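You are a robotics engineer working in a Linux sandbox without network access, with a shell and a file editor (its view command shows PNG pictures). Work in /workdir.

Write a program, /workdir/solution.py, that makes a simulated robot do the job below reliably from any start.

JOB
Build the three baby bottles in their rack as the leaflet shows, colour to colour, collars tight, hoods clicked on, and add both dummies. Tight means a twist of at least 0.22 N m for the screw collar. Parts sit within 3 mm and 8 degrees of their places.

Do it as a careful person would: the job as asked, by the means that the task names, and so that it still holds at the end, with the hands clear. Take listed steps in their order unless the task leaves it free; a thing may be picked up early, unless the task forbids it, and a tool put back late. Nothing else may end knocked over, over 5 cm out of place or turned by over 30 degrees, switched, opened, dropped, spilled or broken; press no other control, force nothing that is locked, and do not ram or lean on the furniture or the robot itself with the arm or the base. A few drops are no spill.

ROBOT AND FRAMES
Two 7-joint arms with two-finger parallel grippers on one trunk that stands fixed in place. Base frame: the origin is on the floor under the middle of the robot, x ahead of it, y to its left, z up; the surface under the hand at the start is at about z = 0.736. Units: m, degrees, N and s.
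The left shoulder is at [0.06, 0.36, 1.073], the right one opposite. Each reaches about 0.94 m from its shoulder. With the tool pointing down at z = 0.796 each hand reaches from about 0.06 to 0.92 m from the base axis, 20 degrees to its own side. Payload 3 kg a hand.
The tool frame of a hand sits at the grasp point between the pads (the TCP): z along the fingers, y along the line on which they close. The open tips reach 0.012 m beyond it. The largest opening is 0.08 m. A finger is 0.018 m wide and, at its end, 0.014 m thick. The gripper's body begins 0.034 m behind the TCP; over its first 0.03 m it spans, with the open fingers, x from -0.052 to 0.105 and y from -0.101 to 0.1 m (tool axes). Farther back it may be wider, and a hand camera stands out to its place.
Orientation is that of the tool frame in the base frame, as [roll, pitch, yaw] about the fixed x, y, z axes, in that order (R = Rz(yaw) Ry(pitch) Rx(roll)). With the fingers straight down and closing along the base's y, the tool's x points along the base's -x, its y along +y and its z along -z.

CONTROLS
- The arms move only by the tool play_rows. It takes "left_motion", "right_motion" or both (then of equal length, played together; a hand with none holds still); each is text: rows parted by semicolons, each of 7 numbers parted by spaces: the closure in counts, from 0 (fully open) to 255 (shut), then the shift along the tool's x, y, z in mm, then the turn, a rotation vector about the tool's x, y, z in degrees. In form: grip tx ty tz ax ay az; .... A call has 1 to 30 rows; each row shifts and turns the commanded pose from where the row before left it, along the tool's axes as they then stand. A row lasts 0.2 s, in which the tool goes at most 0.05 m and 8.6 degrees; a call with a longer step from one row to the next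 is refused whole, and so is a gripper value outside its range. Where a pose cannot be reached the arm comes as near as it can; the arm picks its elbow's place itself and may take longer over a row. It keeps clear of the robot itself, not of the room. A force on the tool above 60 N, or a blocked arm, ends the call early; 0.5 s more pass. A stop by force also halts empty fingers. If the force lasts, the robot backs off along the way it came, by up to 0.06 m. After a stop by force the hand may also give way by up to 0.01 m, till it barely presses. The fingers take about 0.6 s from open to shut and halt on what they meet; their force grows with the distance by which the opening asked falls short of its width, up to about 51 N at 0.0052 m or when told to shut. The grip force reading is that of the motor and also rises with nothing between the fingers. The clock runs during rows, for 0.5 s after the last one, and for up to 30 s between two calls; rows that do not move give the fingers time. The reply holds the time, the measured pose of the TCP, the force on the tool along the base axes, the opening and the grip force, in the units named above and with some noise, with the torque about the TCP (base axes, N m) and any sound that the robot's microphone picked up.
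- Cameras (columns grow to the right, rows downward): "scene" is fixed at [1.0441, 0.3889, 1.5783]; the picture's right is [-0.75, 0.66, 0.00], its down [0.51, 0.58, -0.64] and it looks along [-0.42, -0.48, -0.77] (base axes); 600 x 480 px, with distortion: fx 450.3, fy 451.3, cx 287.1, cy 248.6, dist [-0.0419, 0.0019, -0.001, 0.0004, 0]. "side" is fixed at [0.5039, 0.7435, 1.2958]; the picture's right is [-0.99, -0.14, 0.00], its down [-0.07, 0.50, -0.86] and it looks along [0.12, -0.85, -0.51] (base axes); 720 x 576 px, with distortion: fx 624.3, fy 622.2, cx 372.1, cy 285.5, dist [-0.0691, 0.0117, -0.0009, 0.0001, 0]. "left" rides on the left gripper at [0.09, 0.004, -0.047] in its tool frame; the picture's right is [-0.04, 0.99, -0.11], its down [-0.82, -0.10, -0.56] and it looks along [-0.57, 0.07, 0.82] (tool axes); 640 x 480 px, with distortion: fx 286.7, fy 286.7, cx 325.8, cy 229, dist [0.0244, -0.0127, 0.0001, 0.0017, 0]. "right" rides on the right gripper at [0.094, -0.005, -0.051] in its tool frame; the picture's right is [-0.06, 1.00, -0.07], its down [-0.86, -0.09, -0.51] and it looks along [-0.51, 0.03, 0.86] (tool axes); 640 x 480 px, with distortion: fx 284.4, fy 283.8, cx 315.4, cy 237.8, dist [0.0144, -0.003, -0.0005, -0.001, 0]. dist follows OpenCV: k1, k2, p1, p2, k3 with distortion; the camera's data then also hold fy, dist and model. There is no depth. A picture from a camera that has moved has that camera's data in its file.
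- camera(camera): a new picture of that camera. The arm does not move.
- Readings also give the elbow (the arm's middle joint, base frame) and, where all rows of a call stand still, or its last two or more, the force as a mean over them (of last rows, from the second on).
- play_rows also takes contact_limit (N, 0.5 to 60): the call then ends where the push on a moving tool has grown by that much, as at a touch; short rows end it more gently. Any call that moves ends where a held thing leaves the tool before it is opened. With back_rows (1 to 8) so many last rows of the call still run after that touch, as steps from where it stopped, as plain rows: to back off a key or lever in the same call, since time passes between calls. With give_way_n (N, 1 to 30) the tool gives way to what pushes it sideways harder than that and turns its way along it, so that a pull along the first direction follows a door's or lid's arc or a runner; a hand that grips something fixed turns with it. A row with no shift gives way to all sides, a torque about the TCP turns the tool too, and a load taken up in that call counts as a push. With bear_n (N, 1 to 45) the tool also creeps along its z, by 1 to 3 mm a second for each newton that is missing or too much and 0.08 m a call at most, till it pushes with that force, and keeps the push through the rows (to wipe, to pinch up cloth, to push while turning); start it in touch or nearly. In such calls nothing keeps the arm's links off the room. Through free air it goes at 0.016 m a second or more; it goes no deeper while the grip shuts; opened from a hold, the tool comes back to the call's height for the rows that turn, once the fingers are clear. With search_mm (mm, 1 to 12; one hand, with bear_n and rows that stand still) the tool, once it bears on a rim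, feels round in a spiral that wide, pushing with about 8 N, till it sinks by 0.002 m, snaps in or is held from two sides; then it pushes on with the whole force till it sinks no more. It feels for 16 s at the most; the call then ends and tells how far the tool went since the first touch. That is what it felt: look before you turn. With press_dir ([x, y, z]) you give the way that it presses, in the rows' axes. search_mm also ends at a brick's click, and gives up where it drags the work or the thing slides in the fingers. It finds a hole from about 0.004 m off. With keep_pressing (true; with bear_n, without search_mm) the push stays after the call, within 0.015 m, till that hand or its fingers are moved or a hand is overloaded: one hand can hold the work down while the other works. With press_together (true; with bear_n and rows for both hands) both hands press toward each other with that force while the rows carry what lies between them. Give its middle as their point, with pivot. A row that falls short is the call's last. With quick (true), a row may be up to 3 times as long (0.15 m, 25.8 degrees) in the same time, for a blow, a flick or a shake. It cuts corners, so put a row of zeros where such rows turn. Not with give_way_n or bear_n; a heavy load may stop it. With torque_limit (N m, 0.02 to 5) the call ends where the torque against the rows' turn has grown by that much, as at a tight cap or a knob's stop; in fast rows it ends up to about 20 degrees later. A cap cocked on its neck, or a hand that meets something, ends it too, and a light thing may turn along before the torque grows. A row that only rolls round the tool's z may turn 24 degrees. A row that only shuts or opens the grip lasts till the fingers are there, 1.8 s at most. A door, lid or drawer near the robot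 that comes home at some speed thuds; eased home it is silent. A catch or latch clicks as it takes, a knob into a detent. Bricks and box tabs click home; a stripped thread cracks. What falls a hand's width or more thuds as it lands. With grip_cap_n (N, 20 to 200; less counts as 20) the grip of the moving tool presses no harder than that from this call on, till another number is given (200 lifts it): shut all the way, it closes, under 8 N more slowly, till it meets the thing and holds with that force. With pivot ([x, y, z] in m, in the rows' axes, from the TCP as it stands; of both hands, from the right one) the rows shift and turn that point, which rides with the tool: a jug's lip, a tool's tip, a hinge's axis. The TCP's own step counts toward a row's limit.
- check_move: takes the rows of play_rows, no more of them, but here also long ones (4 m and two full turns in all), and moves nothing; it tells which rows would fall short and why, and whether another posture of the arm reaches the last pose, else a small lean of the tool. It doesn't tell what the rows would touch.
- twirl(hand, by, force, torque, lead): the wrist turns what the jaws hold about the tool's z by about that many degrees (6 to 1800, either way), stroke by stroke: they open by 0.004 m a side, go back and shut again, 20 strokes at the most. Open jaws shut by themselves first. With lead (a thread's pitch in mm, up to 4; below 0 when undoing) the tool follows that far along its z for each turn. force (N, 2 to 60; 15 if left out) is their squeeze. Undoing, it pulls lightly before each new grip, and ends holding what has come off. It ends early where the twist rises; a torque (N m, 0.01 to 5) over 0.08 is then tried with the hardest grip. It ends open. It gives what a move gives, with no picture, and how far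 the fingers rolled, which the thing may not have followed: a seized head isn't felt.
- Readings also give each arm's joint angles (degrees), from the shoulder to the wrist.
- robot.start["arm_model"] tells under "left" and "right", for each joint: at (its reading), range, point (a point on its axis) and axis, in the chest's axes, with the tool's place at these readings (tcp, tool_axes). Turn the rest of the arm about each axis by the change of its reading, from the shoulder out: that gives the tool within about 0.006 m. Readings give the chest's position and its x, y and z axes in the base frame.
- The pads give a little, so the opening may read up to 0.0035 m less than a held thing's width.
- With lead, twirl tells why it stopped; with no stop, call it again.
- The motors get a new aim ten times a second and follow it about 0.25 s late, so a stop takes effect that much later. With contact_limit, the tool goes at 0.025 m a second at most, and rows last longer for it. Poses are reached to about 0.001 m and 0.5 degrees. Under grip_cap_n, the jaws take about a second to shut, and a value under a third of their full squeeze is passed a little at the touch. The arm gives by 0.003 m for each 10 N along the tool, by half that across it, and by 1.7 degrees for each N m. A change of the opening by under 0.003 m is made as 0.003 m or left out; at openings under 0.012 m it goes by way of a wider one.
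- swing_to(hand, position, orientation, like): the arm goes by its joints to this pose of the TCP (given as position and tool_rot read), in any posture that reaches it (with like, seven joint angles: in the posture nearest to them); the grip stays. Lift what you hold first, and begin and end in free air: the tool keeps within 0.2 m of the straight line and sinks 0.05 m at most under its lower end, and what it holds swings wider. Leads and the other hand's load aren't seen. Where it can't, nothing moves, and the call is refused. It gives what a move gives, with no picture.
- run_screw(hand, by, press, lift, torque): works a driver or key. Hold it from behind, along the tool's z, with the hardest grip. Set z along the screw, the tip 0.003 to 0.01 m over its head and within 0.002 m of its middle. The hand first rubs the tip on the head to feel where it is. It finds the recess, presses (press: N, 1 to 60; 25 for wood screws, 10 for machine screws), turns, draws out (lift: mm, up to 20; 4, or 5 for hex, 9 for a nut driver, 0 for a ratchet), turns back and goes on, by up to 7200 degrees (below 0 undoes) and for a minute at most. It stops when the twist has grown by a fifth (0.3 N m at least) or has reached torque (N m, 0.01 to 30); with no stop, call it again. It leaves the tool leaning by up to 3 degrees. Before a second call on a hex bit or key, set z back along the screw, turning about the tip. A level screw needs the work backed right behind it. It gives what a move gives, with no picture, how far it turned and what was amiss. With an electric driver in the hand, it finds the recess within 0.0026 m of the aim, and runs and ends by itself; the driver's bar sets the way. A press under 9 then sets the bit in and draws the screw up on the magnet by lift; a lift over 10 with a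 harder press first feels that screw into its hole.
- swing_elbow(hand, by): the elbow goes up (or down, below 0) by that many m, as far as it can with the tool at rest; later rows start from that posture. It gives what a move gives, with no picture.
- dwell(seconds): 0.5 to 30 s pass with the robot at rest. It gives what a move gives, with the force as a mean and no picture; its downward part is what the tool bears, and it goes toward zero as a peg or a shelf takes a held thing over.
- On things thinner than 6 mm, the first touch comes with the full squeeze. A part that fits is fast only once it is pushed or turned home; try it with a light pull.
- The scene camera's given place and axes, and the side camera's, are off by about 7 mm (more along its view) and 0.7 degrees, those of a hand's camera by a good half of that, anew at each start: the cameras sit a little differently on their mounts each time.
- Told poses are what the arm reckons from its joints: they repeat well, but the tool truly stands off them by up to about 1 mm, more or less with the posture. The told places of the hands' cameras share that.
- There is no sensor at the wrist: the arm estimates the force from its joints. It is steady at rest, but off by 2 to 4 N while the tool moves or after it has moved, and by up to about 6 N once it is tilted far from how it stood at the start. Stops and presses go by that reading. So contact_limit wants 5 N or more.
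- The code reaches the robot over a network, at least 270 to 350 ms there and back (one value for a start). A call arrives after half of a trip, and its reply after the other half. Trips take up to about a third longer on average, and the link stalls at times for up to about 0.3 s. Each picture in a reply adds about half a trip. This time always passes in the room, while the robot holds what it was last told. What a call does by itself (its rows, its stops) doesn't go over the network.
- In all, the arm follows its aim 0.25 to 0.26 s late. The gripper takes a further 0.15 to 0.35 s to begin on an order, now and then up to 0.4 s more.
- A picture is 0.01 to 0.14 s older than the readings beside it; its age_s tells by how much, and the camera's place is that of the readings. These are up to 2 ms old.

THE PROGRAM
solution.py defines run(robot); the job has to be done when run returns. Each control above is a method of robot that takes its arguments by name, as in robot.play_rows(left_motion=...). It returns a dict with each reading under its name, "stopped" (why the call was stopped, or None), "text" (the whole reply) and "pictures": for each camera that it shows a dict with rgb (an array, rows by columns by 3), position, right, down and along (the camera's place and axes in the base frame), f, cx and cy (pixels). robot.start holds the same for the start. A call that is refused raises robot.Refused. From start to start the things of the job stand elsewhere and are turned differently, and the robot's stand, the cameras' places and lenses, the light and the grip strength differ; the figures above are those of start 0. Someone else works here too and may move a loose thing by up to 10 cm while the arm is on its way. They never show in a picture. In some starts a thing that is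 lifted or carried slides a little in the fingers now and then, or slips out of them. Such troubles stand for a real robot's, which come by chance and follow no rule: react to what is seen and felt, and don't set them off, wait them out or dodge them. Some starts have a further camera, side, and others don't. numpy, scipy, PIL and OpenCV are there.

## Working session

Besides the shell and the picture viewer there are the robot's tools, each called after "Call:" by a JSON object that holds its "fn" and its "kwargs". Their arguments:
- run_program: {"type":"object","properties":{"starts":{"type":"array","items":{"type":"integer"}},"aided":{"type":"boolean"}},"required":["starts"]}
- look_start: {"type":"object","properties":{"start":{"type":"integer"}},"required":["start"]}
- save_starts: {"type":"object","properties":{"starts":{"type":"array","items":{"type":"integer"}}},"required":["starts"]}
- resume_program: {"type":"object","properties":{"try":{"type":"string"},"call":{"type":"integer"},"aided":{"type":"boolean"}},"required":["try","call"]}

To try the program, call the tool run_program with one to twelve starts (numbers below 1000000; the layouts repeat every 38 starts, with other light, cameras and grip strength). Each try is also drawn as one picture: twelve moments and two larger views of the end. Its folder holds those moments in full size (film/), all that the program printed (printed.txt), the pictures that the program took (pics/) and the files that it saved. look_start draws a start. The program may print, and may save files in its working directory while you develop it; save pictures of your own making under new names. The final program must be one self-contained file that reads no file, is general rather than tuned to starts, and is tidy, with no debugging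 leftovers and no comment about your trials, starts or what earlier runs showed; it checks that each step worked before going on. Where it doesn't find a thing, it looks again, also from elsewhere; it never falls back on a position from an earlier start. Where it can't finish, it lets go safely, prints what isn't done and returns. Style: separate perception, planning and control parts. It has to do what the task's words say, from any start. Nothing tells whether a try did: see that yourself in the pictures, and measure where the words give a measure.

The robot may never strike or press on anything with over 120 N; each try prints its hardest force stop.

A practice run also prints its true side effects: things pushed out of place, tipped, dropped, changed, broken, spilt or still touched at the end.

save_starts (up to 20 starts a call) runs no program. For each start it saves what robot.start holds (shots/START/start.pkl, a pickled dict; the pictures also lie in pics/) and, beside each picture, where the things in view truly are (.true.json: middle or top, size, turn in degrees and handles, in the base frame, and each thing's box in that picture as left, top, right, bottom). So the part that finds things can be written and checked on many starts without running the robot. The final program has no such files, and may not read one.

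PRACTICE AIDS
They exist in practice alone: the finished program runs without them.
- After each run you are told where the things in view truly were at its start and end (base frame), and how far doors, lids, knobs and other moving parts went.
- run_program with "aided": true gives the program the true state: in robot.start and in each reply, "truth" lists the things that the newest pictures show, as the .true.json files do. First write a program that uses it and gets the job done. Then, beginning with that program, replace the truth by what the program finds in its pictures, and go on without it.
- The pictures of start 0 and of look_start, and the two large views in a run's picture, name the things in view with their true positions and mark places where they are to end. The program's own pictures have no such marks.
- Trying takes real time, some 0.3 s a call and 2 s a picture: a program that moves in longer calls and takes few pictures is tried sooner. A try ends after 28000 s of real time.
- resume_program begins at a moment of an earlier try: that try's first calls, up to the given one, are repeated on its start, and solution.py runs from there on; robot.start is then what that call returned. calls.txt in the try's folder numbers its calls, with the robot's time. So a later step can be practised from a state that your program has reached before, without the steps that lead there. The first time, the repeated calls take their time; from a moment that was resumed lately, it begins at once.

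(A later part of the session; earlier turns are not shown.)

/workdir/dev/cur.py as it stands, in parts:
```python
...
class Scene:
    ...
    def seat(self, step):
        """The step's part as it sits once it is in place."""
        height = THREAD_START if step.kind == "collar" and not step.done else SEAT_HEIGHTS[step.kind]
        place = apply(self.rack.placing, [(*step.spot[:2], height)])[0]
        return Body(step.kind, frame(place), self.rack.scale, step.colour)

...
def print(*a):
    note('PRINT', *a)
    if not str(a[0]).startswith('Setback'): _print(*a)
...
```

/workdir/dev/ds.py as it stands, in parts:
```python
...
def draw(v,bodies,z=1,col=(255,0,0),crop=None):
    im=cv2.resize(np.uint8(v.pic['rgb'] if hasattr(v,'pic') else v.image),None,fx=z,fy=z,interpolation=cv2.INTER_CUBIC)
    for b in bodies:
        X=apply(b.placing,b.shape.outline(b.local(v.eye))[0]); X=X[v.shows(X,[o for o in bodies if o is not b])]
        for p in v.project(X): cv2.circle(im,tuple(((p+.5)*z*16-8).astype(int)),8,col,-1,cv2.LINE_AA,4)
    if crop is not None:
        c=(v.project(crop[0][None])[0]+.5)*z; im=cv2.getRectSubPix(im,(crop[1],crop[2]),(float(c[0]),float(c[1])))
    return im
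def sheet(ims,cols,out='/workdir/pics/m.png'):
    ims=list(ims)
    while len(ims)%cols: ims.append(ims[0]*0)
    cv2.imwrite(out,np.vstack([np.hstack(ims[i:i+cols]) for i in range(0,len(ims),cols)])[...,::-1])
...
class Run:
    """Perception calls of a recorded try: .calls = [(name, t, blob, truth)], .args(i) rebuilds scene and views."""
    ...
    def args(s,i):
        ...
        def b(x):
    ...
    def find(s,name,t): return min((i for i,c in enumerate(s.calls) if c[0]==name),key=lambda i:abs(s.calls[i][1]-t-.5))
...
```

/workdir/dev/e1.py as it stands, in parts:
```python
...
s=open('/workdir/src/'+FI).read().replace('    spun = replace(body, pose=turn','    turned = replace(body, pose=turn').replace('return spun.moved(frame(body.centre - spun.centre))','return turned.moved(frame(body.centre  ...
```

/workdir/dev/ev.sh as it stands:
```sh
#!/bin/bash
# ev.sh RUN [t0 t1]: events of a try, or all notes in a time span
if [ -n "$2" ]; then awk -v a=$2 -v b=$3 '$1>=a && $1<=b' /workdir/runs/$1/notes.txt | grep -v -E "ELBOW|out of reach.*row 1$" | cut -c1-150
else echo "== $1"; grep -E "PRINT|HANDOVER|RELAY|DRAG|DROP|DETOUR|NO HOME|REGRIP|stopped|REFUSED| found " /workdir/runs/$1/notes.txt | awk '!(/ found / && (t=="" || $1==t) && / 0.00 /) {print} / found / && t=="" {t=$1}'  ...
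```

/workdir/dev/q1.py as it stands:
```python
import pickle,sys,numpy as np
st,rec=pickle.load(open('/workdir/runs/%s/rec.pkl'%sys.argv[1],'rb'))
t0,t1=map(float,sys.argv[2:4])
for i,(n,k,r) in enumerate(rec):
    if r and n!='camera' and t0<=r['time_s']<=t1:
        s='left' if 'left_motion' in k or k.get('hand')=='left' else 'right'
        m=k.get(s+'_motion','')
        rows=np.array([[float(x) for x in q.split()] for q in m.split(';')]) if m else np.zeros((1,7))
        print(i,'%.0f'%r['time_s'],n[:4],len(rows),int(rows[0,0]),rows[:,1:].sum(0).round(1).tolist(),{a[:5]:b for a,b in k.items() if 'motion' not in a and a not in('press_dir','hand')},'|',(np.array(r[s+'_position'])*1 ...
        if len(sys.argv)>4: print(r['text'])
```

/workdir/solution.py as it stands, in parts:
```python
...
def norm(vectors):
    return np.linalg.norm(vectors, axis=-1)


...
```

```bash
cd /workdir/dev; export OMP_NUM_THREADS=1 OPENBLAS_NUM_THREADS=1; python3 q1.py 029_start33 407 423 | cut -c1-200;  python3 q1.py 029_start33 473 482 | cut -c1-200; cat > v1.py <<'EOF'
# v1.py RUN name:t[:viewindex][:zoom] ... -> sheet of the views of these perception calls
from ds import *
R=Run(sys.argv[1]); ims=[]
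for a in sys.argv[2:]:
    a=a.split(':'); i=R.find(a[0],float(a[1])); args,k=R.args(i); sc=args[0]
    V=[v for x in args for v in (x if isinstance(x,list) else [x]) if isinstance(v,View)]; B=[x for x in args if isinstance(x,Body)]
    S=[sc.seat(x) for x in args if isinstance(x,Step)]
    v=V[int(a[2]) if len(a)>2 and a[2] else 0]; bodies=sc.loose+B+S
    print(R.calls[i][:2],len(V),[(b.name,b.centre) for b in B+S])
    z=float(a[3]) if len(a)>3 else 1
    ims.append(draw(v,bodies,z,crop=((B+S)[0].centre if len(a)<5 else np.array(eval(a[4]),float),640,480) if z>1 else None))
sheet(ims,2)
EOF
python3 v1.py 029_start33 held:408 sighting:422 track:472::2 track:673::2
```

```text
188 408 play 1 255 [1.0, 0.4, 0.2, -0.0, -0.2, 0.0] {} | [501.1, 63.3, 893.2] [1.0, -0.7, -0.6] [-0.11, -0.31, 0.14] 18.3 20.2 
189 409 play 1 255 [-0.1, -0.8, 0.2, -0.0, -0.2, 0.0] {} | [500.2, 62.3, 892.9] [0.8, 0.2, -0.8] [-0.16, -0.21, 0.07] 18.3 19.8 
191 411 play 1 255 [0.1, 0.6, 0.3, -0.0, 0.3, -0.0] {} | [500.9, 63.1, 893.0] [0.2, 0.4, -1.5] [-0.21, -0.23, 0.05] 18.3 19.6 
192 412 play 1 255 [-0.1, -0.5, 0.4, -0.0, 0.3, -0.0] {} | [500.3, 62.3, 891.8] [0.1, 0.7, -1.3] [-0.26, -0.36, -0.04] 18.3 19.8 
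193 413 play 1 255 [0.2, 0.5, -0.8, -0.0, -0.2, 0.0] {} | [501.2, 63.1, 893.1] [-0.3, 1.2, -1.8] [-0.26, -0.43, -0.04] 18.3 19.4 
194 415 play 9 255 [-2.3, -0.6, 26.8, 0.0, -0.2, 0.0] {'conta': 7} | [500.7, 62.5, 877.2] [1.5, 0.3, -1.5] [-0.1, -0.05, -0.12] 23.2 26.0 stopped in row 7 (left hand): the force 
195 416 play 3 255 [0.0, 0.0, 0.0, 0.0, 0.0, 0.0] {} | [500.7, 62.5, 877.2] [1.4, 0.2, -1.5] [-0.1, -0.06, -0.12] 23.8 24.0 
196 417 play 1 255 [0.5, 0.0, -2.0, -0.0, -0.2, 0.0] {} | [500.6, 63.0, 879.8] [0.3, 0.3, -3.0] [-0.04, -0.2, -0.21] 23.8 23.6 
197 419 play 5 255 [-1.3, -0.2, 13.6, 0.1, 0.3, 0.0] {'conta': 11} | [501.0, 62.4, 868.1] [0.5, 0.6, 4.7] [-0.4, -0.3, 0.09] 23.8 24.1 
198 421 play 1 124 [0.0, 0.0, 0.0, 0.0, 0.0, 0.0] {} | [500.9, 62.1, 869.5] [0.1, 0.7, 3.4] [-0.46, -0.21, 0.08] 40.9 0.2 
199 423 play 4 124 [4.2, -0.3, -49.8, 0.0, 0.0, 0.0] {} | [500.4, 62.0, 916.2] [0.0, 0.2, -3.1] [-0.16, -0.39, -0.12] 40.9 0.1 
213 474 play 2 124 [-2.4, 0.4, 17.0, -0.2, 0.0, -0.1] {} | [453.0, 374.4, 794.8] [-0.1, 1.3, -0.3] [-0.56, -0.23, 0.06] 40.9 0.1 
214 478 play 14 124 [-7.7, 0.6, 40.7, -0.1, 0.0, -0.1] {'conta': 7} | [453.2, 374.9, 759.9] [0.1, 0.2, -0.3] [-0.29, -0.16, 0.14] 40.9 0.1 stopped in row 14 (left hand): the force
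215 479 play 1 124 [0.1, 0.1, -2.0, -0.1, 0.0, -0.1] {} | [453.1, 375.0, 761.4] [1.2, 0.6, -2.1] [-0.33, -0.06, 0.13] 40.9 0.1 
216 481 play 3 124 [-1.7, -0.0, 7.8, -0.1, 0.0, -0.1] {'conta': 11} | [454.9, 375.1, 759.9] [-0.6, -0.8, 2.9] [-0.26, -0.3, 0.12] 40.9 0.1 stopped in row 3 (left hand): the force 
217 482 play 1 124 [1.8, -0.1, -1.7, -0.1, 0.0, -0.1] {} | [453.5, 374.1, 761.3] [0.1, 1.2, -1.5] [-0.28, -0.16, 0.15] 40.9 0.0 
('held', 408.8) 1 [('teat', array([499.7 ,  62.21, 894.18]))]
('sighting', 422.8) 1 [('teat', array([499.52,  63.09, 868.88]))]
('track', 472.7) 1 [('teat', array([453.76, 375.23, 753.89]))]
('track', 673.6) 1 [('teat', array([457.  , 372.19, 753.63]))]
```

View /workdir/pics/m.png

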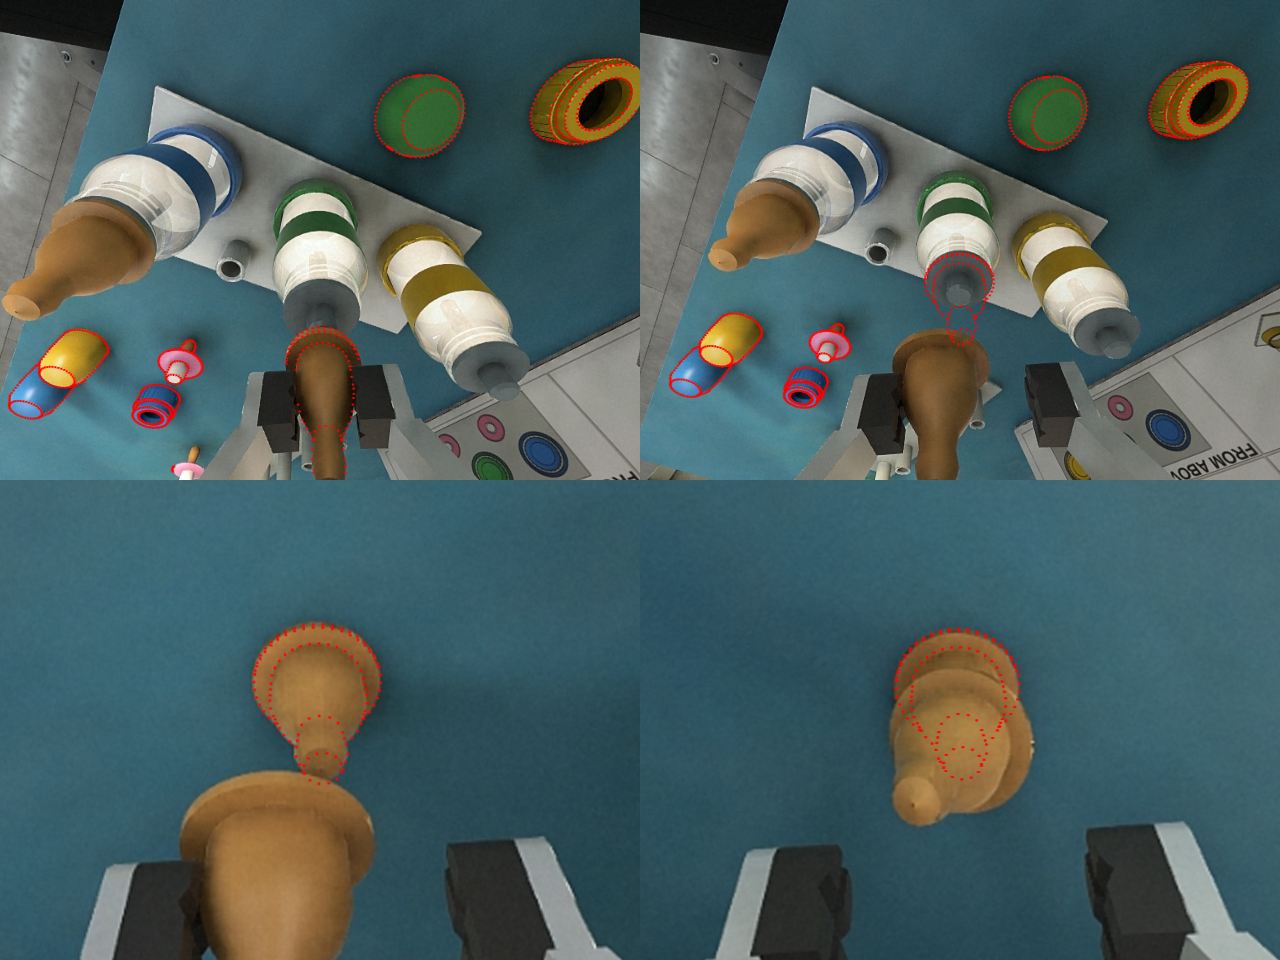

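```bash
cd /workdir; for r in runs/02[3-69]*; do awk -v r=${r##*/} '/ the teat at .* lean/{t=1; lean=$NF} / the (collar|vent|hood|bottle) at .* lean/{t=0} t&&/ grip /{g=$3; w=$4} t&&/ down /{n++; d=$9; if (d-g>0.6||d-g<-0.6||$5+0>2) print r,$1,"lean",lean,"grip",g,w,"down",$5,d} END{printf "%d ", n > "/dev/stderr"}' $r/notes.txt; done 2>&1; cd dev; ./ev.sh 029_start29 440 600 | grep -v " track [gydbv]\| rack" | head -50
```

```text
3 023_start0 322 lean -5 grip 18.0 25.0 down 0.1] 24.3
023_start0 354 lean 0 grip 17.7 25.0 down 1.0] 23.2
023_start0 391 lean 5 grip 17.5 25.0 down -0.3] 24.0
4 023_start10 380 lean 0 grip 17.5 23.6 down -0.1 0.9]
023_start10 435 lean 0 grip 17.9 23.6 down -0.1] 22.4
023_start10 476 lean -5 grip 17.3 23.6 down 0.0] 21.9
023_start10 520 lean 10 grip 17.5 23.6 down 0.3] 22.0
3 023_start2 360 lean 0 grip 21.7 26.7 down 0.4] 25.6
023_start2 400 lean 0 grip 18.9 26.7 down 1.0] 25.0
023_start2 440 lean -5 grip 19.6 26.7 down 0.6] 25.4
4 023_start20 387 lean -5 grip 18.1 26.3 down 2.2] 24.6
023_start20 434 lean 10 grip 21.0 26.3 down 12.9] 25.2
023_start20 447 lean 10 grip 21.0 26.3 down 0.9] 25.2
023_start20 485 lean 0 grip 18.5 26.3 down 0.4] 25.2
3 023_start25 343 lean 0 grip 17.4 24.5 down 1.1] 23.5
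023_start25 376 lean 0 grip 17.6 24.5 down 1.8] 23.5
023_start25 411 lean 5 grip 17.4 24.5 down -0.1] 23.5
3 023_start30 330 lean 0 grip 18.6 24.9 down 1.1] 23.2
023_start30 367 lean 0 grip 17.6 24.9 down 0.7] 23.8
023_start30 400 lean 0 grip 16.8 24.9 down 0.5] 23.2
3 023_start35 398 lean 5 grip 18.0 24.3 down 0.0] 22.8
023_start35 432 lean 5 grip 17.4 24.3 down 0.8] 23.1
023_start35 465 lean 5 grip 17.7 24.3 down 0.6] 22.5
3 023_start4 401 lean 0 grip 17.5 25.6 down -0.3] 23.9
023_start4 449 lean 0 grip 19.0 25.6 down -0.3] 23.6
023_start4 487 lean 0 grip 17.9 25.6 down -0.3] 24.3
2 024_start3 605 lean 0 grip 17.9 24.3 down -0.1] 22.9
024_start3 645 lean 5 grip 19.2 24.3 down -0.2] 23.1
6 024_start5 471 lean 0 grip 16.4 23.5 down 12.0] 15.7
024_start5 484 lean 0 grip 16.4 23.5 down 2.1] 22.0
024_start5 573 lean 0 grip 17.1 23.5 down 13.3] 22.0
024_start5 592 lean 0 grip 17.1 23.5 down 11.6] 22.0
024_start5 603 lean 0 grip 17.1 23.5 down 1.4] 22.0
024_start5 636 lean 20 grip 16.4 23.5 down 0.9] 22.4
2 024_start6 564 lean 0 grip 18.4 23.9 down -0.4] 22.4
024_start6 596 lean 0 grip 19.0 23.9 down -0.1] 22.4
8 024_start7 495 lean 0 grip 19.0 25.7 down 0.4] 24.8
024_start7 527 lean 0 grip 19.0 25.7 down 0.2] 24.3
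024_start7 617 lean 5 grip 27.2 35.3 down 0.1 4.2]
024_start7 647 lean 5 grip 29.7 35.3 down 0.8 -0.2]
024_start7 686 lean 5 grip 29.5 35.3 down 0.5 0.2]
024_start7 717 lean 5 grip 27.2 35.3 down 0.4 -1.1]
024_start7 760 lean 5 grip 27.5 35.3 down 0.7 -0.4]
024_start7 1479 lean 0 grip 19.2 25.7 down 0.1] 24.0
3 024_start8 508 lean 0 grip 18.1 25.3 down -0.0] 24.0
024_start8 551 lean 0 grip 18.1 25.3 down 0.1] 24.1
024_start8 627 lean 0 grip 18.0 25.3 down 0.2] 23.2
0 0 0 0 0 6 026_start14 890 lean 0 grip 17.0 24.4 down 1.1] 22.4
026_start14 926 lean -10 grip 18.0 24.4 down 0.8] 23.1
026_start14 1001 lean -10 grip 26.9 33.5 down 0.2 -1.6]
026_start14 1034 lean 0 grip 17.0 24.4 down 5.8] 23.1
026_start14 1053 lean 0 grip 17.0 24.4 down 3.8] 22.8
026_start14 1070 lean 0 grip 17.0 24.4 down 2.4] 22.8
3 026_start16 528 lean 0 grip 20.4 26.0 down 0.0] 24.4
026_start16 567 lean 0 grip 20.4 26.0 down 1.0] 25.2
026_start16 605 lean 15 grip 19.2 26.0 down 0.8] 24.8
3 026_start17 482 lean 0 grip 18.8 23.7 down 0.3] 22.7
026_start17 557 lean 5 grip 17.9 23.7 down -0.2] 22.7
026_start17 600 lean -20 grip 17.9 23.7 down 1.3] 22.4
3 026_start18 637 lean 0 grip 18.9 25.2 down 0.9] 23.7
026_start18 667 lean 0 grip 19.5 25.2 down 0.6] 24.3
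026_start18 748 lean 0 grip 18.9 25.2 down 0.1] 24.0
5 026_start19 790 lean 0 grip 19.9 27.0 down 0.5] 26.0
026_start19 825 lean 0 grip 19.9 27.0 down 1.2] 25.8
026_start19 2296 lean 5 grip 27.4 37.1 down 0.1 0.6]
026_start19 2408 lean 5 grip 27.7 37.1 down -0.6 2.0]
026_start19 3006 lean 0 grip 19.6 27.0 down 0.8] 25.6
awk: fatal: cannot open file `runs/029_start21/notes.txt' for reading: No such file or directory
3 029_start23 352 lean 0 grip 20.2 25.0 down -0.9] 23.8
029_start23 386 lean 0 grip 20.4 25.0 down 0.4] 23.5
029_start23 420 lean 5 grip 18.7 25.0 down 0.4] 23.8
3 029_start24 343 lean 0 grip 19.3 25.7 down -0.4] 24.1
029_start24 373 lean 0 grip 18.5 25.7 down -0.4] 24.1
029_start24 415 lean 0 grip 18.5 25.7 down -0.2] 24.9
4 029_start26 331 lean -5 grip 18.5 24.9 down 1.4] 23.2
029_start26 374 lean 0 grip 18.4 24.9 down 0.4] 23.6
029_start26 482 lean 15 grip 25.6 34.1 down 0.4 1.2]
029_start26 518 lean 0 grip 18.5 24.9 down 0.7] 23.9
3 029_start27 356 lean 0 grip 17.5 23.9 down -0.1] 22.5
029_start27 387 lean 0 grip 17.7 23.9 down 0.7] 23.0
029_start27 423 lean -5 grip 17.7 23.9 down -0.4] 22.3
3 029_start28 384 lean 0 grip 19.9 25.5 down 0.5] 24.3
029_start28 421 lean 5 grip 19.6 25.5 down 0.7] 24.1
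029_start28 451 lean 10 grip 19.4 25.5 down 0.7] 23.8
14 029_start29 469 lean 0 grip 19.1 27.3 down 15.1] 18.5
029_start29 486 lean 0 grip 19.1 27.3 down 15.1] 18.5
029_start29 505 lean 0 grip 19.1 27.3 down 14.1] 26.2
029_start29 520 lean 0 grip 19.1 27.3 down 9.1] 25.4
029_start29 543 lean 0 grip 19.1 27.3 down 16.0] 25.4
029_start29 558 lean 0 grip 19.1 27.3 down 16.0] 25.4
029_start29 572 lean 0 grip 19.1 27.3 down 14.6] 25.4
029_start29 585 lean 0 grip 19.1 27.3 down 15.6] 25.4
029_start29 599 lean 0 grip 19.1 27.3 down -0.1 4.0]
029_start29 651 lean 0 grip 18.8 27.3 down 14.3] 25.9
029_start29 665 lean 0 grip 18.8 27.3 down 0.6] 25.8
029_start29 708 lean 5 grip 18.8 27.3 down 14.2] 25.9
029_start29 721 lean 5 grip 18.8 27.3 down 1.2] 25.9
029_start29 773 lean 10 grip 19.0 27.3 down -0.3] 25.8
3 029_start31 412 lean 0 grip 19.1 26.9 down 0.2] 25.3
029_start31 456 lean 0 grip 19.1 26.9 down 0.3] 25.5
029_start31 502 lean -5 grip 20.0 26.9 down 0.5] 26.0
4 029_start33 358 lean 0 grip 19.7 25.1 down 0.6] 24.1
029_start33 419 lean 5 grip 18.3 25.1 down 0.4] 23.8
029_start33 701 lean 15 grip 17.4 25.1 down 0.9] 23.5
029_start33 1413 lean 0 grip 18.0 25.1 down 1.4] 23.5
3 029_start34 366 lean 10 grip 18.5 24.4 down 0.1] 23.2
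029_start34 405 lean 10 grip 18.3 24.4 down 0.0] 23.2
029_start34 438 lean 10 grip 17.8 24.4 down -1.1] 23.2
3 029_start36 332 lean 0 grip 20.7 26.7 down 0.6] 25.0
029_start36 364 lean 0 grip 20.3 26.7 down 1.4] 25.4
029_start36 397 lean 10 grip 20.7 26.7 down -0.6] 25.4
3 029_start37 360 lean 0 grip 18.6 26.2 down -0.6] 24.4
029_start37 392 lean 0 grip 18.9 26.2 down -0.4] 25.4
029_start37 425 lean 5 grip 17.7 26.2 down 1.3] 24.3
 447  grip 19.1 27.3 [0.3 -1.2 1.1]
 452  held teat [-0.0 0.3 -0.5] [-0.0 0.0] 0.46 true[-0.0 -0.5 2.0] t0
 452  aim vent [-1.2 1.0 0.0] 0.47 0.47 true[0.1 0.6 0.9] t0
 457  held teat [-0.0 0.0 -0.1] [-0.0 0.0] 0.44 true[-0.3 0.7 2.3] t0
 457  aim vent [-0.1 0.5 -0.0] 0.25 0.25 true[-1.1 1.4 0.7] t0
 469  down [0.2 -0.0 15.1] [0.2 -1.3 -0.3] 18.5 
 471  held teat [-0.0 0.0 -0.1] [-0.0 0.0] 0.46 true[-0.3 0.1 2.0] t0
 471  aim vent [-1.1 0.7 0.0] 0.51 0.51 true[0.2 -0.6 0.8] t0
 474  held teat [-0.0 -0.0 0.0] [-0.0 0.0] 0.46 true[-0.4 -0.3 2.4] t0
 474  aim vent [-0.9 0.6 0.0] 0.40 0.40 true[-0.1 -0.3 0.7] t0
 486  down [-0.4 0.4 15.1] [-0.5 -2.5 0.4] 18.5 
 488  held teat [-0.0 -0.0 -0.1] [-0.0 0.0] 0.48 true[-0.8 0.1 1.5] t1
 488  aim vent [-1.1 0.5 0.0] 0.50 0.50 true[0.2 -0.1 0.6] t0
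 492  held teat [-0.0 -0.0 0.0] [-0.0 0.0] 0.48 true[-0.4 0.6 2.0] t1
 492  aim vent [-0.1 0.2 0.0] 0.26 0.27 true[-0.9 0.1 0.8] t0
 505  down [0.4 -0.5 14.1] [-1.2 -1.6 0.7] 26.2 
 506  held teat [0.0 0.1 1.0] [0.0 -0.0] 0.47 true[-0.3 -0.2 1.1] t1
 506  aim vent [-1.0 0.3 0.0] 0.48 0.48 true[0.2 0.1 0.6] t0
 510  held teat [0.0 -0.0 0.1] [0.0 -0.0] 0.46 true[-0.1 0.2 0.5] t1
 510  aim vent [-1.0 0.3 0.0] 0.40 0.40 true[0.3 -0.2 0.7] t0
 520  down [-0.4 -0.4 9.1] [1.0 -0.5 0.2] 25.4 
 521  held teat [-0.0 0.2 -1.5] [-0.0 -0.0] 0.29 true[-3.7 -0.0 2.9] t20
 521  aim vent [-0.0 0.2 0.0] 0.47 0.47 true[0.5 0.4 0.7] t0
 524  held teat [-0.5 -0.1 -0.6] [-20.4 1.8] 0.33 true[-2.4 0.2 3.3] t20
 524  aim vent [-0.1 0.2 -0.0] 0.35 0.37 true[0.6 0.3 0.9] t0
 530  held teat [0.0 -0.1 0.1] [-0.0 0.0] 0.46 true[-2.7 0.4 3.1] t1
 530  aim vent [-0.3 0.3 0.1] 0.42 0.42 true[0.9 0.1 0.5] t0
 534  held teat [0.0 0.0 0.1] [-0.0 0.0] 0.45 true[-3.5 0.2 3.5] t1
 534  aim vent [-0.2 -0.0 0.1] 0.41 0.42 true[0.7 0.4 0.7] t0
 543  down [0.1 0.2 16.0] [-0.7 -1.0 -0.5] 25.4 
 545  held teat [0.0 -0.0 0.0] [0.0 0.0] 0.44 true[-2.6 0.3 3.3] t1
 545  aim vent [-0.3 0.1 0.1] 0.44 0.44 true[0.2 -0.3 1.0] t0
 549  held teat [-0.0 -0.0 -0.1] [-0.0 0.0] 0.44 true[-3.1 0.7 2.6] t1
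 549  aim vent [-0.2 0.0 0.1] 0.42 0.42 true[0.0 -0.1 0.9] t0
 558  down [-0.6 -0.4 16.0] [-1.6 -1.0 -0.5] 25.4 
 560  held teat [-0.0 -0.0 -0.1] [-0.0 0.0] 0.41 true[-2.6 0.2 2.3] t0
 560  aim vent [-0.2 0.1 0.1] 0.43 0.43 true[0.3 -0.4 0.7] t0
 562  held teat [-0.0 -0.0 -0.1] [-0.0 0.0] 0.42 true[-3.1 0.6 2.6] t0
 562  aim vent [-0.2 -0.0 0.1] 0.46 0.46 true[0.3 -0.5 0.6] t0
 572  down [-0.1 -0.1 14.6] [-1.0 -1.0 -0.4] 25.4 
 573  held teat [0.0 0.0 0.0] [-0.0 0.0] 0.42 true[-3.4 -0.0 3.0] t0
 573  aim vent [-0.4 -0.0 0.1] 0.45 0.46 true[0.5 -0.2 0.7] t0
 575  held teat [0.0 -0.0 0.0] [-0.0 0.0] 0.42 true[-3.5 0.7 3.3] t0
 575  aim vent [-0.5 0.0 0.2] 0.45 0.45 true[0.5 -0.5 0.8] t0
 585  down [-0.5 0.9 15.6] [-0.8 -0.8 -0.4] 25.4 
 586 PRINT Setback with the teat at the blue ring: the part does not go in.
 593  held teat [0.0 0.0 0.1] [-0.0 0.0] 0.39 true[-2.8 0.5 2.6] t0
 599  set down [0.6 -0.1 0.4] [-2.1 -1.7 4.0]
```

```bash
cd /workdir/dev; export OMP_NUM_THREADS=1 OPENBLAS_NUM_THREADS=1; grep -h -A1 "offered teat" ../runs/02[569]*/notes.txt | grep -v "^--" | cut -c1-140; python3 q1.py 029_start33 1266 1275 | cut -c1-190; ./ev.sh 029_start26 925 966 | grep -v " rack"
```

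```text
623 1268 play 4 179 [2.4, -0.4, 34.9, -0.7, -2.4, -0.1] {} | [524.7, 134.0, 1060.3] [-0.1, -0.5, -3.7] [-0.17, 0.08, 0.03] 25.2 0.0 
624 1271 play 9 179 [-0.3, 0.2, 25.4, -0.3, -0.2, -0.1] {'conta': 9} | [523.8, 115.4, 1061.0] [2.1, 1.9, -3.1] [-0.21, 0.03, 0.05] 25.2 0.0 stopped in row 9 (left hand): the force 
625 1272 play 1 130 [0.0, 0.0, 0.0, 0.0, 0.0, 0.0] {} | [522.6, 115.7, 1060.9] [0.9, 0.5, -1.9] [-0.19, 0.03, 0.04] 39.4 0.1 
626 1275 play 8 130 [0.0, 0.0, -60.0, 0.0, 0.0, 0.0] {} | [529.0, 175.0, 1058.3] [-0.4, -0.8, -1.2] [-0.17, 0.11, 0.07] 39.4 0.1 
 931  twist 0.30 [20, 25, 15, 25, 32, 28, 21, 25, 19, 24, 24] -0.06 12.2 53.1 2.09 -0.50 b 143
 933 the hood at the blue ring right 6.54 lean 5
 940  track blue hood [-0.7 0.8 0.2] 0.00 0.65
 948  grip 42.1 44.2 [2.8 -1.5 -0.2]
 954  held blue hood [3.2 1.0 1.2] [-2.6 0.2] 0.45 true[-0.8 -0.2 0.1] t2
 954  aim collar [-0.9 -0.1 -0.1] 0.53 0.59 true[0.5 0.8 0.0] t0
 957  held blue hood [0.0 0.0 -0.0] [0.0 0.0] 0.57 true[-0.9 -0.0 -0.1] t0
 957  aim collar [-1.1 0.1 -0.0] 0.52 0.54 true[0.7 0.5 -0.0] t0
 962  down [-0.2 -0.3 1.8] [2.4 -0.9 2.2] 43.2 
 965  sight blue hood [-2.5 11.4 29.9] 47.3 0.29 true[-4.9 -6.7 22.3] t2
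 965  covers blue hood 0.32 0.00
 965 PRINT Setback with the hood at the blue ring: the part does not sit right.
```

```bash
cd /workdir/dev; export OMP_NUM_THREADS=1 OPENBLAS_NUM_THREADS=1; grep -B2 "does not sit right" ../runs/0[12]*/notes.txt | grep " sight" | cut -c9-150; cat tr.py; python3 q1.py 029_start26 957 985 | cut -c1-170; python3 v1.py 029_start26 held:957 sighting:965
```

```text
023_start4/notes.txt- 246  sight yellow bottle [1.1 -0.0 0.6] 0.09 0.15 true[0.2 0.3 0.2] t0
024_start3/notes.txt- 247  sight yellow bottle [0.7 0.1 0.5] 0.23 0.08 true[-0.8 -0.5 0.4] t0
029_start26/notes.txt- 965  sight blue hood [-2.5 11.4 29.9] 47.3 0.29 true[-4.9 -6.7 22.3] t2
029_start33/notes.txt- 422  sight teat [-2.0 -13.3 31.5] 40.6 0.16 true[-3.5 7.2 14.6] t1
# tr.py RUN kind [x y radius]: how the true places of a kind of thing change
from ds import *
r=Run(sys.argv[1]); seen=[]; t=0
for n,k,rep in r.rec:
    if not rep: continue
    t=rep.get('time_s',t)
    for x in rep.get('truth') or []:
        c=1000*np.array(x['centre'])
        if x['name'].split()[1]==sys.argv[2] and (len(sys.argv)<4 or norm(c[:2]-np.array(sys.argv[3:5],float))<float(sys.argv[5])):
            m=[s for s in seen if norm(s[0]-c)<2.5]
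            if m: m[0][2]=t
            else: seen.append([c,t,t,x['tilt']])
for s in seen: print(s[0].round(),'from %d to %d tilt %d'%tuple(s[1:]))
499 958 play 1 255 [0.3, 0.5, 0.1, -0.3, -0.1, -0.0] {} | [679.1, 6.2, 931.2] [2.0, -0.3, -0.2] [-0.01, 0.19, 0.07] 41.9 17.8 
501 963 play 17 255 [-2.3, -0.0, 48.5, 0.2, 0.0, 0.0] {'conta': 7} | [678.8, 6.2, 886.0] [2.4, -0.9, 2.2] [-0.03, 0.15, 0.02] 43.2 25.6 stopped in row 17 (right hand): th
502 964 play 1 63 [0.0, 0.0, 0.0, 0.0, 0.0, 0.0] {} | [678.8, 6.2, 886.0] [2.6, -0.7, 1.6] [-0.02, 0.16, 0.02] 60.1 0.0 
503 966 play 4 63 [2.1, 0.3, -50.0, 0.0, 0.0, 0.0] {} | [678.1, 5.8, 935.4] [1.2, -0.4, -2.1] [-0.09, 0.03, -0.15] 60.1 0.0 
505 968 play 1 63 [0.0, 0.0, 0.0, 0.0, 0.0, 0.0] {} | [678.0, 5.9, 935.4] [1.2, -0.2, -1.8] [-0.1, 0.03, -0.14] 60.1 0.0 
506 970 play 4 63 [2.1, 0.3, -50.0, 0.0, 0.0, 0.0] {} | [677.7, 6.1, 986.1] [-0.1, -0.2, -0.9] [-0.02, -0.08, -0.13] 60.1 0.1 
507 973 play 12 0 [74.6, -56.1, 46.9, -9.2, -15.2, -77.1] {} | [744.7, -64.3, 924.0] [0.5, -1.3, -0.5] [-0.08, -0.09, -0.05] 79.9 0.1 
509 979 play 22 0 [33.8, 129.1, -19.0, 19.5, 2.6, 141.0] {} | [582.7, 16.7, 924.5] [0.4, -0.6, 3.0] [-0.1, 0.08, 0.01] 79.9 0.0 
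511 984 play 13 0 [-89.3, 27.9, -5.7, 4.3, 32.7, 81.6] {} | [692.8, -13.8, 950.7] [1.6, -0.5, -2.2] [-0.1, -0.09, 0.05] 79.9 0.1 
('held', 957.6) 1 [('blue hood', array([676.61,   4.22, 928.89]))]
('sighting', 965.7) 1 [('blue hood', array([676.36,   3.36, 881.82]))]
```

View /workdir/pics/m.png

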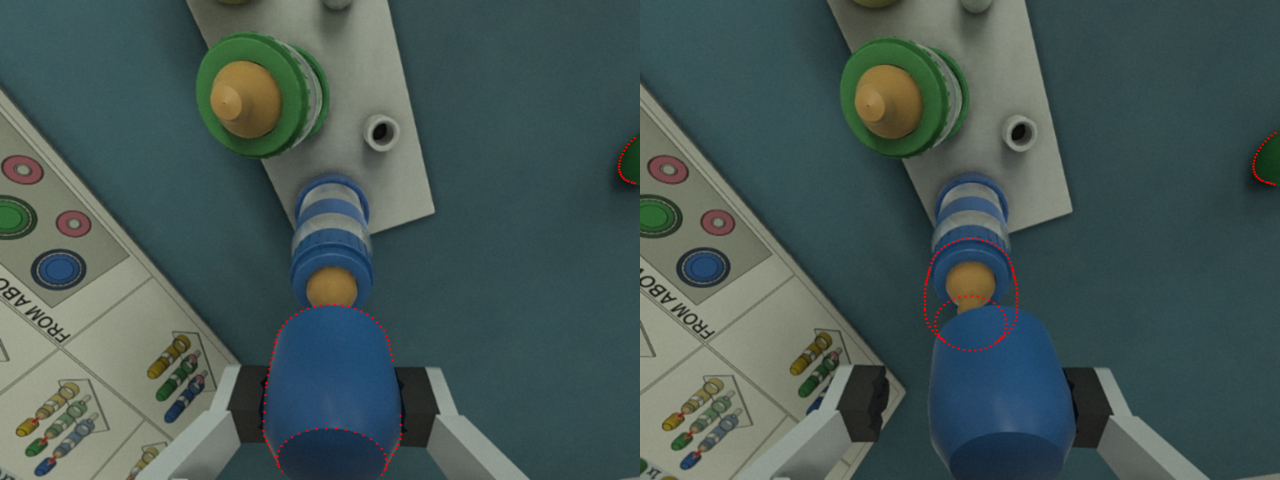

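```bash
cd /workdir; awk '$2>956 && $2<967' runs/029_start26/calls.txt; awk '$2>412 && $2<424' runs/029_start33/calls.txt
cat > dev/xp_head.py <<'EOF'
import numpy as np
from scipy.spatial.transform import Rotation
class X:
    def __init__(s, robot, side, kind): s.robot, s.side, s.kind, s.r = robot, side, kind, robot.start; s.c = int(round(255 * (1 - s.gap / 80)))
    gap = property(lambda s: 1000 * s.r[s.side + '_finger_gap'])
    pos = property(lambda s: 1000 * np.array(s.r[s.side + '_position']))
    rot = property(lambda s: Rotation.from_euler('xyz', s.r[s.side + '_tool_rot'], degrees=True).as_matrix())
    def rows(s, R, **k):
        s.r = s.robot.play_rows(**{s.side + '_motion': '; '.join('%d ' % s.c + ' '.join('%.2f' % v for v in (list(r) + [0] * 6)[:6]) for r in R)}, **k)
    def up(s, z, n=3, **k): s.rows([np.array([0, 0, z / n]) @ s.rot] * n, **k)
    def grip(s, gap, **k): s.c = int(round(255 * (1 - gap / 80))); s.rows([[0]], **k)
    def rel(s):
        T = s.robot.camera(camera=s.side)['truth']; t = min((t for t in T if s.kind in t['name']), key=lambda t: np.linalg.norm(1000 * np.array(t['centre']) - s.pos))
        return ((1000 * np.array(t['centre']) - s.pos) @ s.rot).round(1), t['tilt']
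    def say(s, what): print(what, *s.rel(), 'gap %.1f' % s.gap, s.r[s.side + '_grasp_force'], s.r[s.side + '_force'], str(s.r['stopped'] or '')[:18])
EOF
cat dev/xp_head.py - > solution.py <<'EOF'
def run(robot):
    hood = robot.start['time_s'] > 900
    x = X(robot, *(('right', 'hood') if hood else ('left', 'teat'))); g = x.gap
    x.say('start')
    x.r = robot.dwell(seconds=5); x.say('waited')
    x.grip(0, grip_cap_n=22); x.say('shut')
    x.grip(g - 10); x.say('open6')
    x.grip(g); x.say('open16')
    x.grip(g - 10)
    for d in (4, -8, 4): x.rows([[d / 2]] * 2); x.say('x%d' % d)
    for d in (8, -16, 8): x.rows([[0, 0, 0, 0, d / 2]] * 2); x.say('pitch%d' % d)
    for d in (5, -10, 5): x.rows([[0, 0, 0, d / 2]] * 2); x.say('roll%d' % d)
    x.grip(0, grip_cap_n=200); x.say('shut hard')
    x.grip(g); x.say('open16')
    x.up(15); x.say('up')
EOF
```

```text
499 956.6 s play_rows
500 957.6 s play_rows
501 958.0 s camera
502 962.7 s play_rows
503 964.1 s play_rows
504 965.7 s play_rows
505 966.0 s camera
194 412.6 s play_rows
195 415.0 s play_rows
196 416.4 s play_rows
197 417.4 s play_rows
198 419.3 s play_rows
199 421.1 s play_rows
200 422.8 s play_rows
201 423.1 s camera
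```

Call:
{"fn": "resume_program", "kwargs": {"try": "029_start33", "call": 199, "aided": true}}

```text
start 33: the program ran to its end; ended at 458 s after 34 calls; force stops 0; side effects: the hand isn't clear of baby teat2; picture: runs/030_start33/film.png
truly, at the start (base frame, m): bottle rack middle [0.504, 0.043, 0.752], turned 12.0 degrees; baby bottle middle [0.464, 0.306, 0.787], turned 122.0 degrees; air vent middle [0.44, -0.325, 0.764], turned 178.0 degrees; bottle teat middle [0.796, 0.445, 0.753], turned 129.0 degrees; baby bottle middle [0.766, 0.341, 0.787], turned 66.0 degrees; air vent middle [0.716, -0.05, 0.764], turned -105.0 degrees; bottle teat middle [0.453, 0.375, 0.753], turned -134.0 degrees; baby bottle middle [0.718, 0.202, 0.787], turned 16.0 degrees; air vent middle [0.74, -0.231, 0.764], turned -110.0 degrees; bottle teat middle [0.551, 0.428, 0.753], turned -103.0 degrees; baby dummy middle [0.575, -0.313, 0.755], turned 73.0 degrees; baby dummy middle [0.481, -0.129, 0.755], turned -92.0 degrees; screw collar middle [0.492, -0.233, 0.746], turned 4.0 degrees; bottle hood middle [0.381, -0.267, 0.754], turned -94.0 degrees; screw collar middle [0.687, -0.439, 0.746], turned -133.0 degrees; bottle hood middle [0.509, 0.156, 0.754], turned -99.0 degrees
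truly, at the end (base frame, m): bottle rack middle [0.504, 0.043, 0.752], turned 12.0 degrees; baby bottle middle [0.411, 0.045, 0.794], turned 62.0 degrees; air vent middle [0.412, 0.045, 0.831], turned -162.0 degrees; bottle teat middle [0.412, 0.044, 0.868], turned 85.0 degrees; baby bottle middle [0.5, 0.064, 0.794], turned 47.0 degrees; air vent middle [0.5, 0.063, 0.831], turned -123.0 degrees; bottle teat middle [0.453, 0.375, 0.753], turned -134.0 degrees; baby bottle middle [0.587, 0.083, 0.794], turned 16.0 degrees; air vent middle [0.587, 0.084, 0.831], turned -80.0 degrees; bottle teat middle [0.5, 0.063, 0.868], turned -167.0 degrees; baby dummy middle [0.575, -0.313, 0.755], turned 73.0 degrees; baby dummy middle [0.481, -0.129, 0.755], turned -92.0 degrees; screw collar middle [0.492, -0.233, 0.746], turned 4.0 degrees; bottle hood middle [0.381, -0.267, 0.754], turned -94.0 degrees; screw collar middle [0.687, -0.439, 0.746], turned -133.0 degrees; bottle hood middle [0.509, 0.156, 0.754], turned -99.0 degrees
start [ 0.2 -9.1  0.3] 4 gap 40.9 0.1 [0.1, 0.7, 3.4] 
waited [ 0.3 -9.1  0.3] 4 gap 40.9 0.0 [0.2, 0.7, 3.2] 
shut [-0.  -0.9  0.5] 0 gap 24.1 20.0 [-0.8, 0.9, 0.5] 
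open6 [-0.1 -3.7  0.1] 1 gap 31.0 0.0 [-1.1, 1.1, 0.9] 
open16 [ 0.2 -9.4  0.3] 4 gap 40.9 0.1 [-1.8, 1.2, 0.4] 
x4 [-2.9 -0.4 -1.9] 0 gap 31.0 0.1 [1.1, 0.1, -0.7] 
x-8 [ 4.3 -0.1 -1.7] 0 gap 31.0 0.1 [0.2, 1.8, -1.2] 
x4 [ 0.7  0.3 -1. ] 0 gap 31.0 0.1 [1.4, 1.9, -2.5] 
pitch8 [ 1.  -0.3 -1.4] 0 gap 31.0 0.0 [0.3, 1.3, -0.4] 
pitch-16 [ 0.2 -0.4 -1.7] 0 gap 31.0 0.1 [0.1, 0.7, -2.6] 
pitch8 [ 1.1 -0.4 -2.5] 0 gap 31.0 0.1 [0.4, 0.9, -2.1] 
roll5 [ 0.8 -1.3 -1.1] 0 gap 31.0 0.4 [1.0, 2.2, -0.6] 
roll-10 [ 0.5 -0.3 -1.6] 0 gap 31.0 0.1 [-0.3, 1.1, -1.1] 
roll5 [ 0.6 -0.3 -1.7] 0 gap 31.0 0.1 [-0.9, 1.5, -1.0] 
shut hard [ 0.6 -0.2 -1.6] 0 gap 23.8 41.9 [-0.7, 1.5, -1.0] 
open16 [ 0.6 -0.2 -1.6] 0 gap 40.9 0.0 [-0.8, 1.5, -1.0] 
up [-0.8  0.3 13.4] 0 gap 40.9 0.2 [1.1, 1.0, -3.1]
```

Call:
{"fn": "resume_program", "kwargs": {"try": "029_start26", "call": 503, "aided": true}}

```text
start 26: the program ran to its end; ended at 1000 s after 34 calls; force stops 0; side effects: baby hood blue is still touched; picture: runs/031_start26/film.png
truly, at the start (base frame, m): bottle rack middle [0.643, -0.083, 0.763], turned -96.0 degrees; baby bottle middle [0.504, 0.164, 0.798], turned 40.0 degrees; air vent middle [0.649, 0.099, 0.776], turned -59.0 degrees; bottle teat middle [0.645, 0.383, 0.764], turned -25.0 degrees; baby bottle middle [0.528, -0.027, 0.798], turned 112.0 degrees; air vent middle [0.589, -0.256, 0.776], turned 28.0 degrees; bottle teat middle [0.709, 0.426, 0.764], turned -85.0 degrees; baby bottle middle [0.801, 0.174, 0.798], turned 6.0 degrees; air vent middle [0.761, -0.438, 0.776], turned 11.0 degrees; bottle teat middle [0.551, 0.276, 0.764], turned -178.0 degrees; baby dummy middle [0.495, -0.305, 0.767], turned -76.0 degrees; baby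 dummy middle [0.853, -0.288, 0.767], turned 129.0 degrees; screw collar middle [0.445, -0.417, 0.758], turned 104.0 degrees; bottle hood middle [0.557, -0.472, 0.765], turned -119.0 degrees; screw collar middle [0.507, -0.17, 0.758], turned -80.0 degrees; bottle hood middle [0.438, 0.082, 0.765], turned 10.0 degrees
truly, at the end (base frame, m): bottle rack middle [0.645, -0.082, 0.763], turned -96.0 degrees; baby bottle middle [0.676, 0.003, 0.805], turned -108.0 degrees; air vent middle [0.676, 0.003, 0.842], turned 135.0 degrees; bottle teat middle [0.666, -0.084, 0.878], turned 101.0 degrees; baby bottle middle [0.666, -0.084, 0.805], turned -89.0 degrees; air vent middle [0.656, -0.172, 0.842], turned 178.0 degrees; bottle teat middle [0.656, -0.172, 0.878], turned -6.0 degrees; baby bottle middle [0.656, -0.172, 0.805], turned 143.0 degrees; air vent middle [0.666, -0.084, 0.842], turned -168.0 degrees; bottle teat middle [0.676, 0.003, 0.878], turned 15.0 degrees; baby dummy middle [0.495, -0.305, 0.767], turned -76.0 degrees; baby dummy middle [0.853, -0.288, 0.767], turned 129.0 degrees; screw collar middle [0.676, 0.003, 0.857], turned 112.0 degrees; bottle hood middle [0.668, 0.006, 0.899], turned -56.0 degrees; screw collar middle [0.666, -0.084, 0.857], turned -154.0 degrees; bottle hood middle [0.438, 0.082, 0.765], turned 10.0 degrees
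start [2.3 8.9 1.1] 3 gap 60.1 0.0 [2.6, -0.7, 1.6] 
waited [2.3 8.9 1.1] 3 gap 60.1 0.0 [2.7, -0.8, 1.5] 
shut [2.1 0.8 1.7] 1 gap 43.4 18.2 [1.7, -0.8, 1.0] 
open6 [3.  4.8 1.8] 2 gap 50.4 0.1 [1.7, -0.9, 1.0] 
open16 [3.  9.3 0.8] 3 gap 60.5 0.1 [1.7, -0.8, 0.9] 
x4 [3.4 4.7 0.1] 5 gap 51.5 0.0 [0.9, 0.2, 1.3] 
x-8 [3.2 3.8 0.6] 5 gap 51.5 0.1 [0.5, -3.1, 1.0] 
x4 [3.2 4.4 0.8] 3 gap 51.5 0.1 [3.0, 0.5, -1.0] 
pitch8 [3.  4.2 0.5] 7 gap 51.5 0.0 [0.7, -1.6, -0.2] 
pitch-16 [4.8 0.7 1.5] 0 gap 51.5 0.0 [0.4, 0.1, 0.1] 
pitch8 [3.9 2.1 2.1] 0 gap 51.5 0.0 [1.2, -0.6, -1.6] 
roll5 [4.4 1.5 2.4] 0 gap 51.5 0.0 [1.6, -1.1, -0.3] 
roll-10 [3.7 1.7 2.7] 0 gap 51.5 0.1 [0.6, 0.9, -0.8] 
roll5 [3.9 1.6 2.2] 0 gap 51.5 0.0 [1.1, -1.4, 0.5] 
shut hard [3.4 0.7 2.1] 0 gap 42.7 64.8 [0.9, -1.4, 0.7] 
open16 [4.3 9.2 1.2] 3 gap 60.7 0.0 [1.1, -1.5, 0.6] 
up [4.4 9.5 2.4] 2 gap 60.7 0.1 [2.3, 0.0, -2.0]
```

```bash
cd /workdir; cat dev/xp_head.py - > solution.py <<'EOF'
def run(robot):
    hood = robot.start['time_s'] > 900
    x = X(robot, *(('right', 'hood') if hood else ('left', 'teat'))); g = x.gap; w = g - 16
    P, R = x.pos, x.rot
    def goto(d):
        for _ in range(2): x.rows([[*((P - x.pos) @ x.rot + d), *Rotation.from_matrix(x.rot.T @ R).as_rotvec(degrees=True)]])
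    def clings(): x.grip(g); return abs(x.rel()[0][1]) > 5
    def free():
        for n in range(1, 5):
            x.grip(w + 7); x.rows([[0, 0, 0, 0, a] for a in (5, 5, -5, -5, -5, -5, 5, 5)])
            if not clings(): return n
        return 9
    print('first', free())
    rng = np.random.default_rng(1); base = 2.5 if hood else 0
    for mode in ('cap22', -1.5, -2.5, 'cap60'):
        out = []
        for dx in (-3.5, -2.5, -1.5, 0, 1.5, 2.5, 3.5) * 2:
            goto(np.array([base + dx, rng.normal() * .3, -1.0]))
            x.grip(0, grip_cap_n=int(mode[3:])) if isinstance(mode, str) else x.grip(w + mode, grip_cap_n=22)
            x.up(25); f = x.r[x.side + '_grasp_force'], x.gap
            x.up(-25, 8, contact_limit=9)
            out.append(free() if clings() else 0)
            if out[-1] == 9 or x.rel()[1] > 12: print(mode, out, 'lost'); return
        print(mode, out, w, f)
EOF
```

```text
(no output)
```

Call:
{"fn": "resume_program", "kwargs": {"try": "029_start26", "call": 503, "aided": true}}

```text
start 26: the program ran to its end; ended at 1518 s after 419 calls; force stops 0; side effects: baby hood blue is still touched; picture: runs/032_start26/film.png
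truly, at the start (base frame, m): bottle rack middle [0.643, -0.083, 0.763], turned -96.0 degrees; baby bottle middle [0.504, 0.164, 0.798], turned 40.0 degrees; air vent middle [0.649, 0.099, 0.776], turned -59.0 degrees; bottle teat middle [0.645, 0.383, 0.764], turned -25.0 degrees; baby bottle middle [0.528, -0.027, 0.798], turned 112.0 degrees; air vent middle [0.589, -0.256, 0.776], turned 28.0 degrees; bottle teat middle [0.709, 0.426, 0.764], turned -85.0 degrees; baby bottle middle [0.801, 0.174, 0.798], turned 6.0 degrees; air vent middle [0.761, -0.438, 0.776], turned 11.0 degrees; bottle teat middle [0.551, 0.276, 0.764], turned -178.0 degrees; baby dummy middle [0.495, -0.305, 0.767], turned -76.0 degrees; baby dummy middle [0.853, -0.288, 0.767], turned 129.0 degrees; screw collar middle [0.445, -0.417, 0.758], turned 104.0 degrees; bottle hood middle [0.557, -0.472, 0.765], turned -119.0 degrees; screw collar middle [0.507, -0.17, 0.758], turned -80.0 degrees; bottle hood middle [0.438, 0.082, 0.765], turned 10.0 degrees
truly, at the end (base frame, m): bottle rack middle [0.645, -0.082, 0.763], turned -96.0 degrees; baby bottle middle [0.676, 0.004, 0.805], turned -109.0 degrees; air vent middle [0.676, 0.003, 0.842], turned 137.0 degrees; bottle teat middle [0.666, -0.084, 0.878], turned 101.0 degrees; baby bottle middle [0.666, -0.084, 0.805], turned -89.0 degrees; air vent middle [0.656, -0.172, 0.842], turned 178.0 degrees; bottle teat middle [0.656, -0.172, 0.878], turned -6.0 degrees; baby bottle middle [0.656, -0.172, 0.805], turned 143.0 degrees; air vent middle [0.666, -0.084, 0.842], turned -168.0 degrees; baby dummy middle [0.853, -0.288, 0.767], turned 129.0 degrees; screw collar middle [0.676, 0.004, 0.857], turned 112.0 degrees; bottle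 hood middle [0.684, 0.0, 0.888], turned -59.0 degrees; screw collar middle [0.666, -0.084, 0.857], turned -154.0 degrees; bottle hood middle [0.438, 0.082, 0.765], turned 10.0 degrees; screw collar middle [0.656, -0.172, 0.857], turned -119.0 degrees; bottle hood middle [0.732, -0.61, 0.765], turned -142.0 degrees
first 1
cap22 [0, 0, 0, 0, 0, 0, 0, 0, 1, 0, 0, 0, 0, 0] 44.1 (18.1, 43.2)
-1.5 [0, 2, 0, 0, 0, 0, 0, 0, 0, 0, 0, 0, 1, 0] 44.1 (6.7, 43.6)
-2.5 [0, 0, 0, 0, 1, 0, 0, 0, 0, 0, 0, 0, 0, 0] 44.1 (13.1, 43.0)
cap60 [0, 0, 3, 9] lost
```

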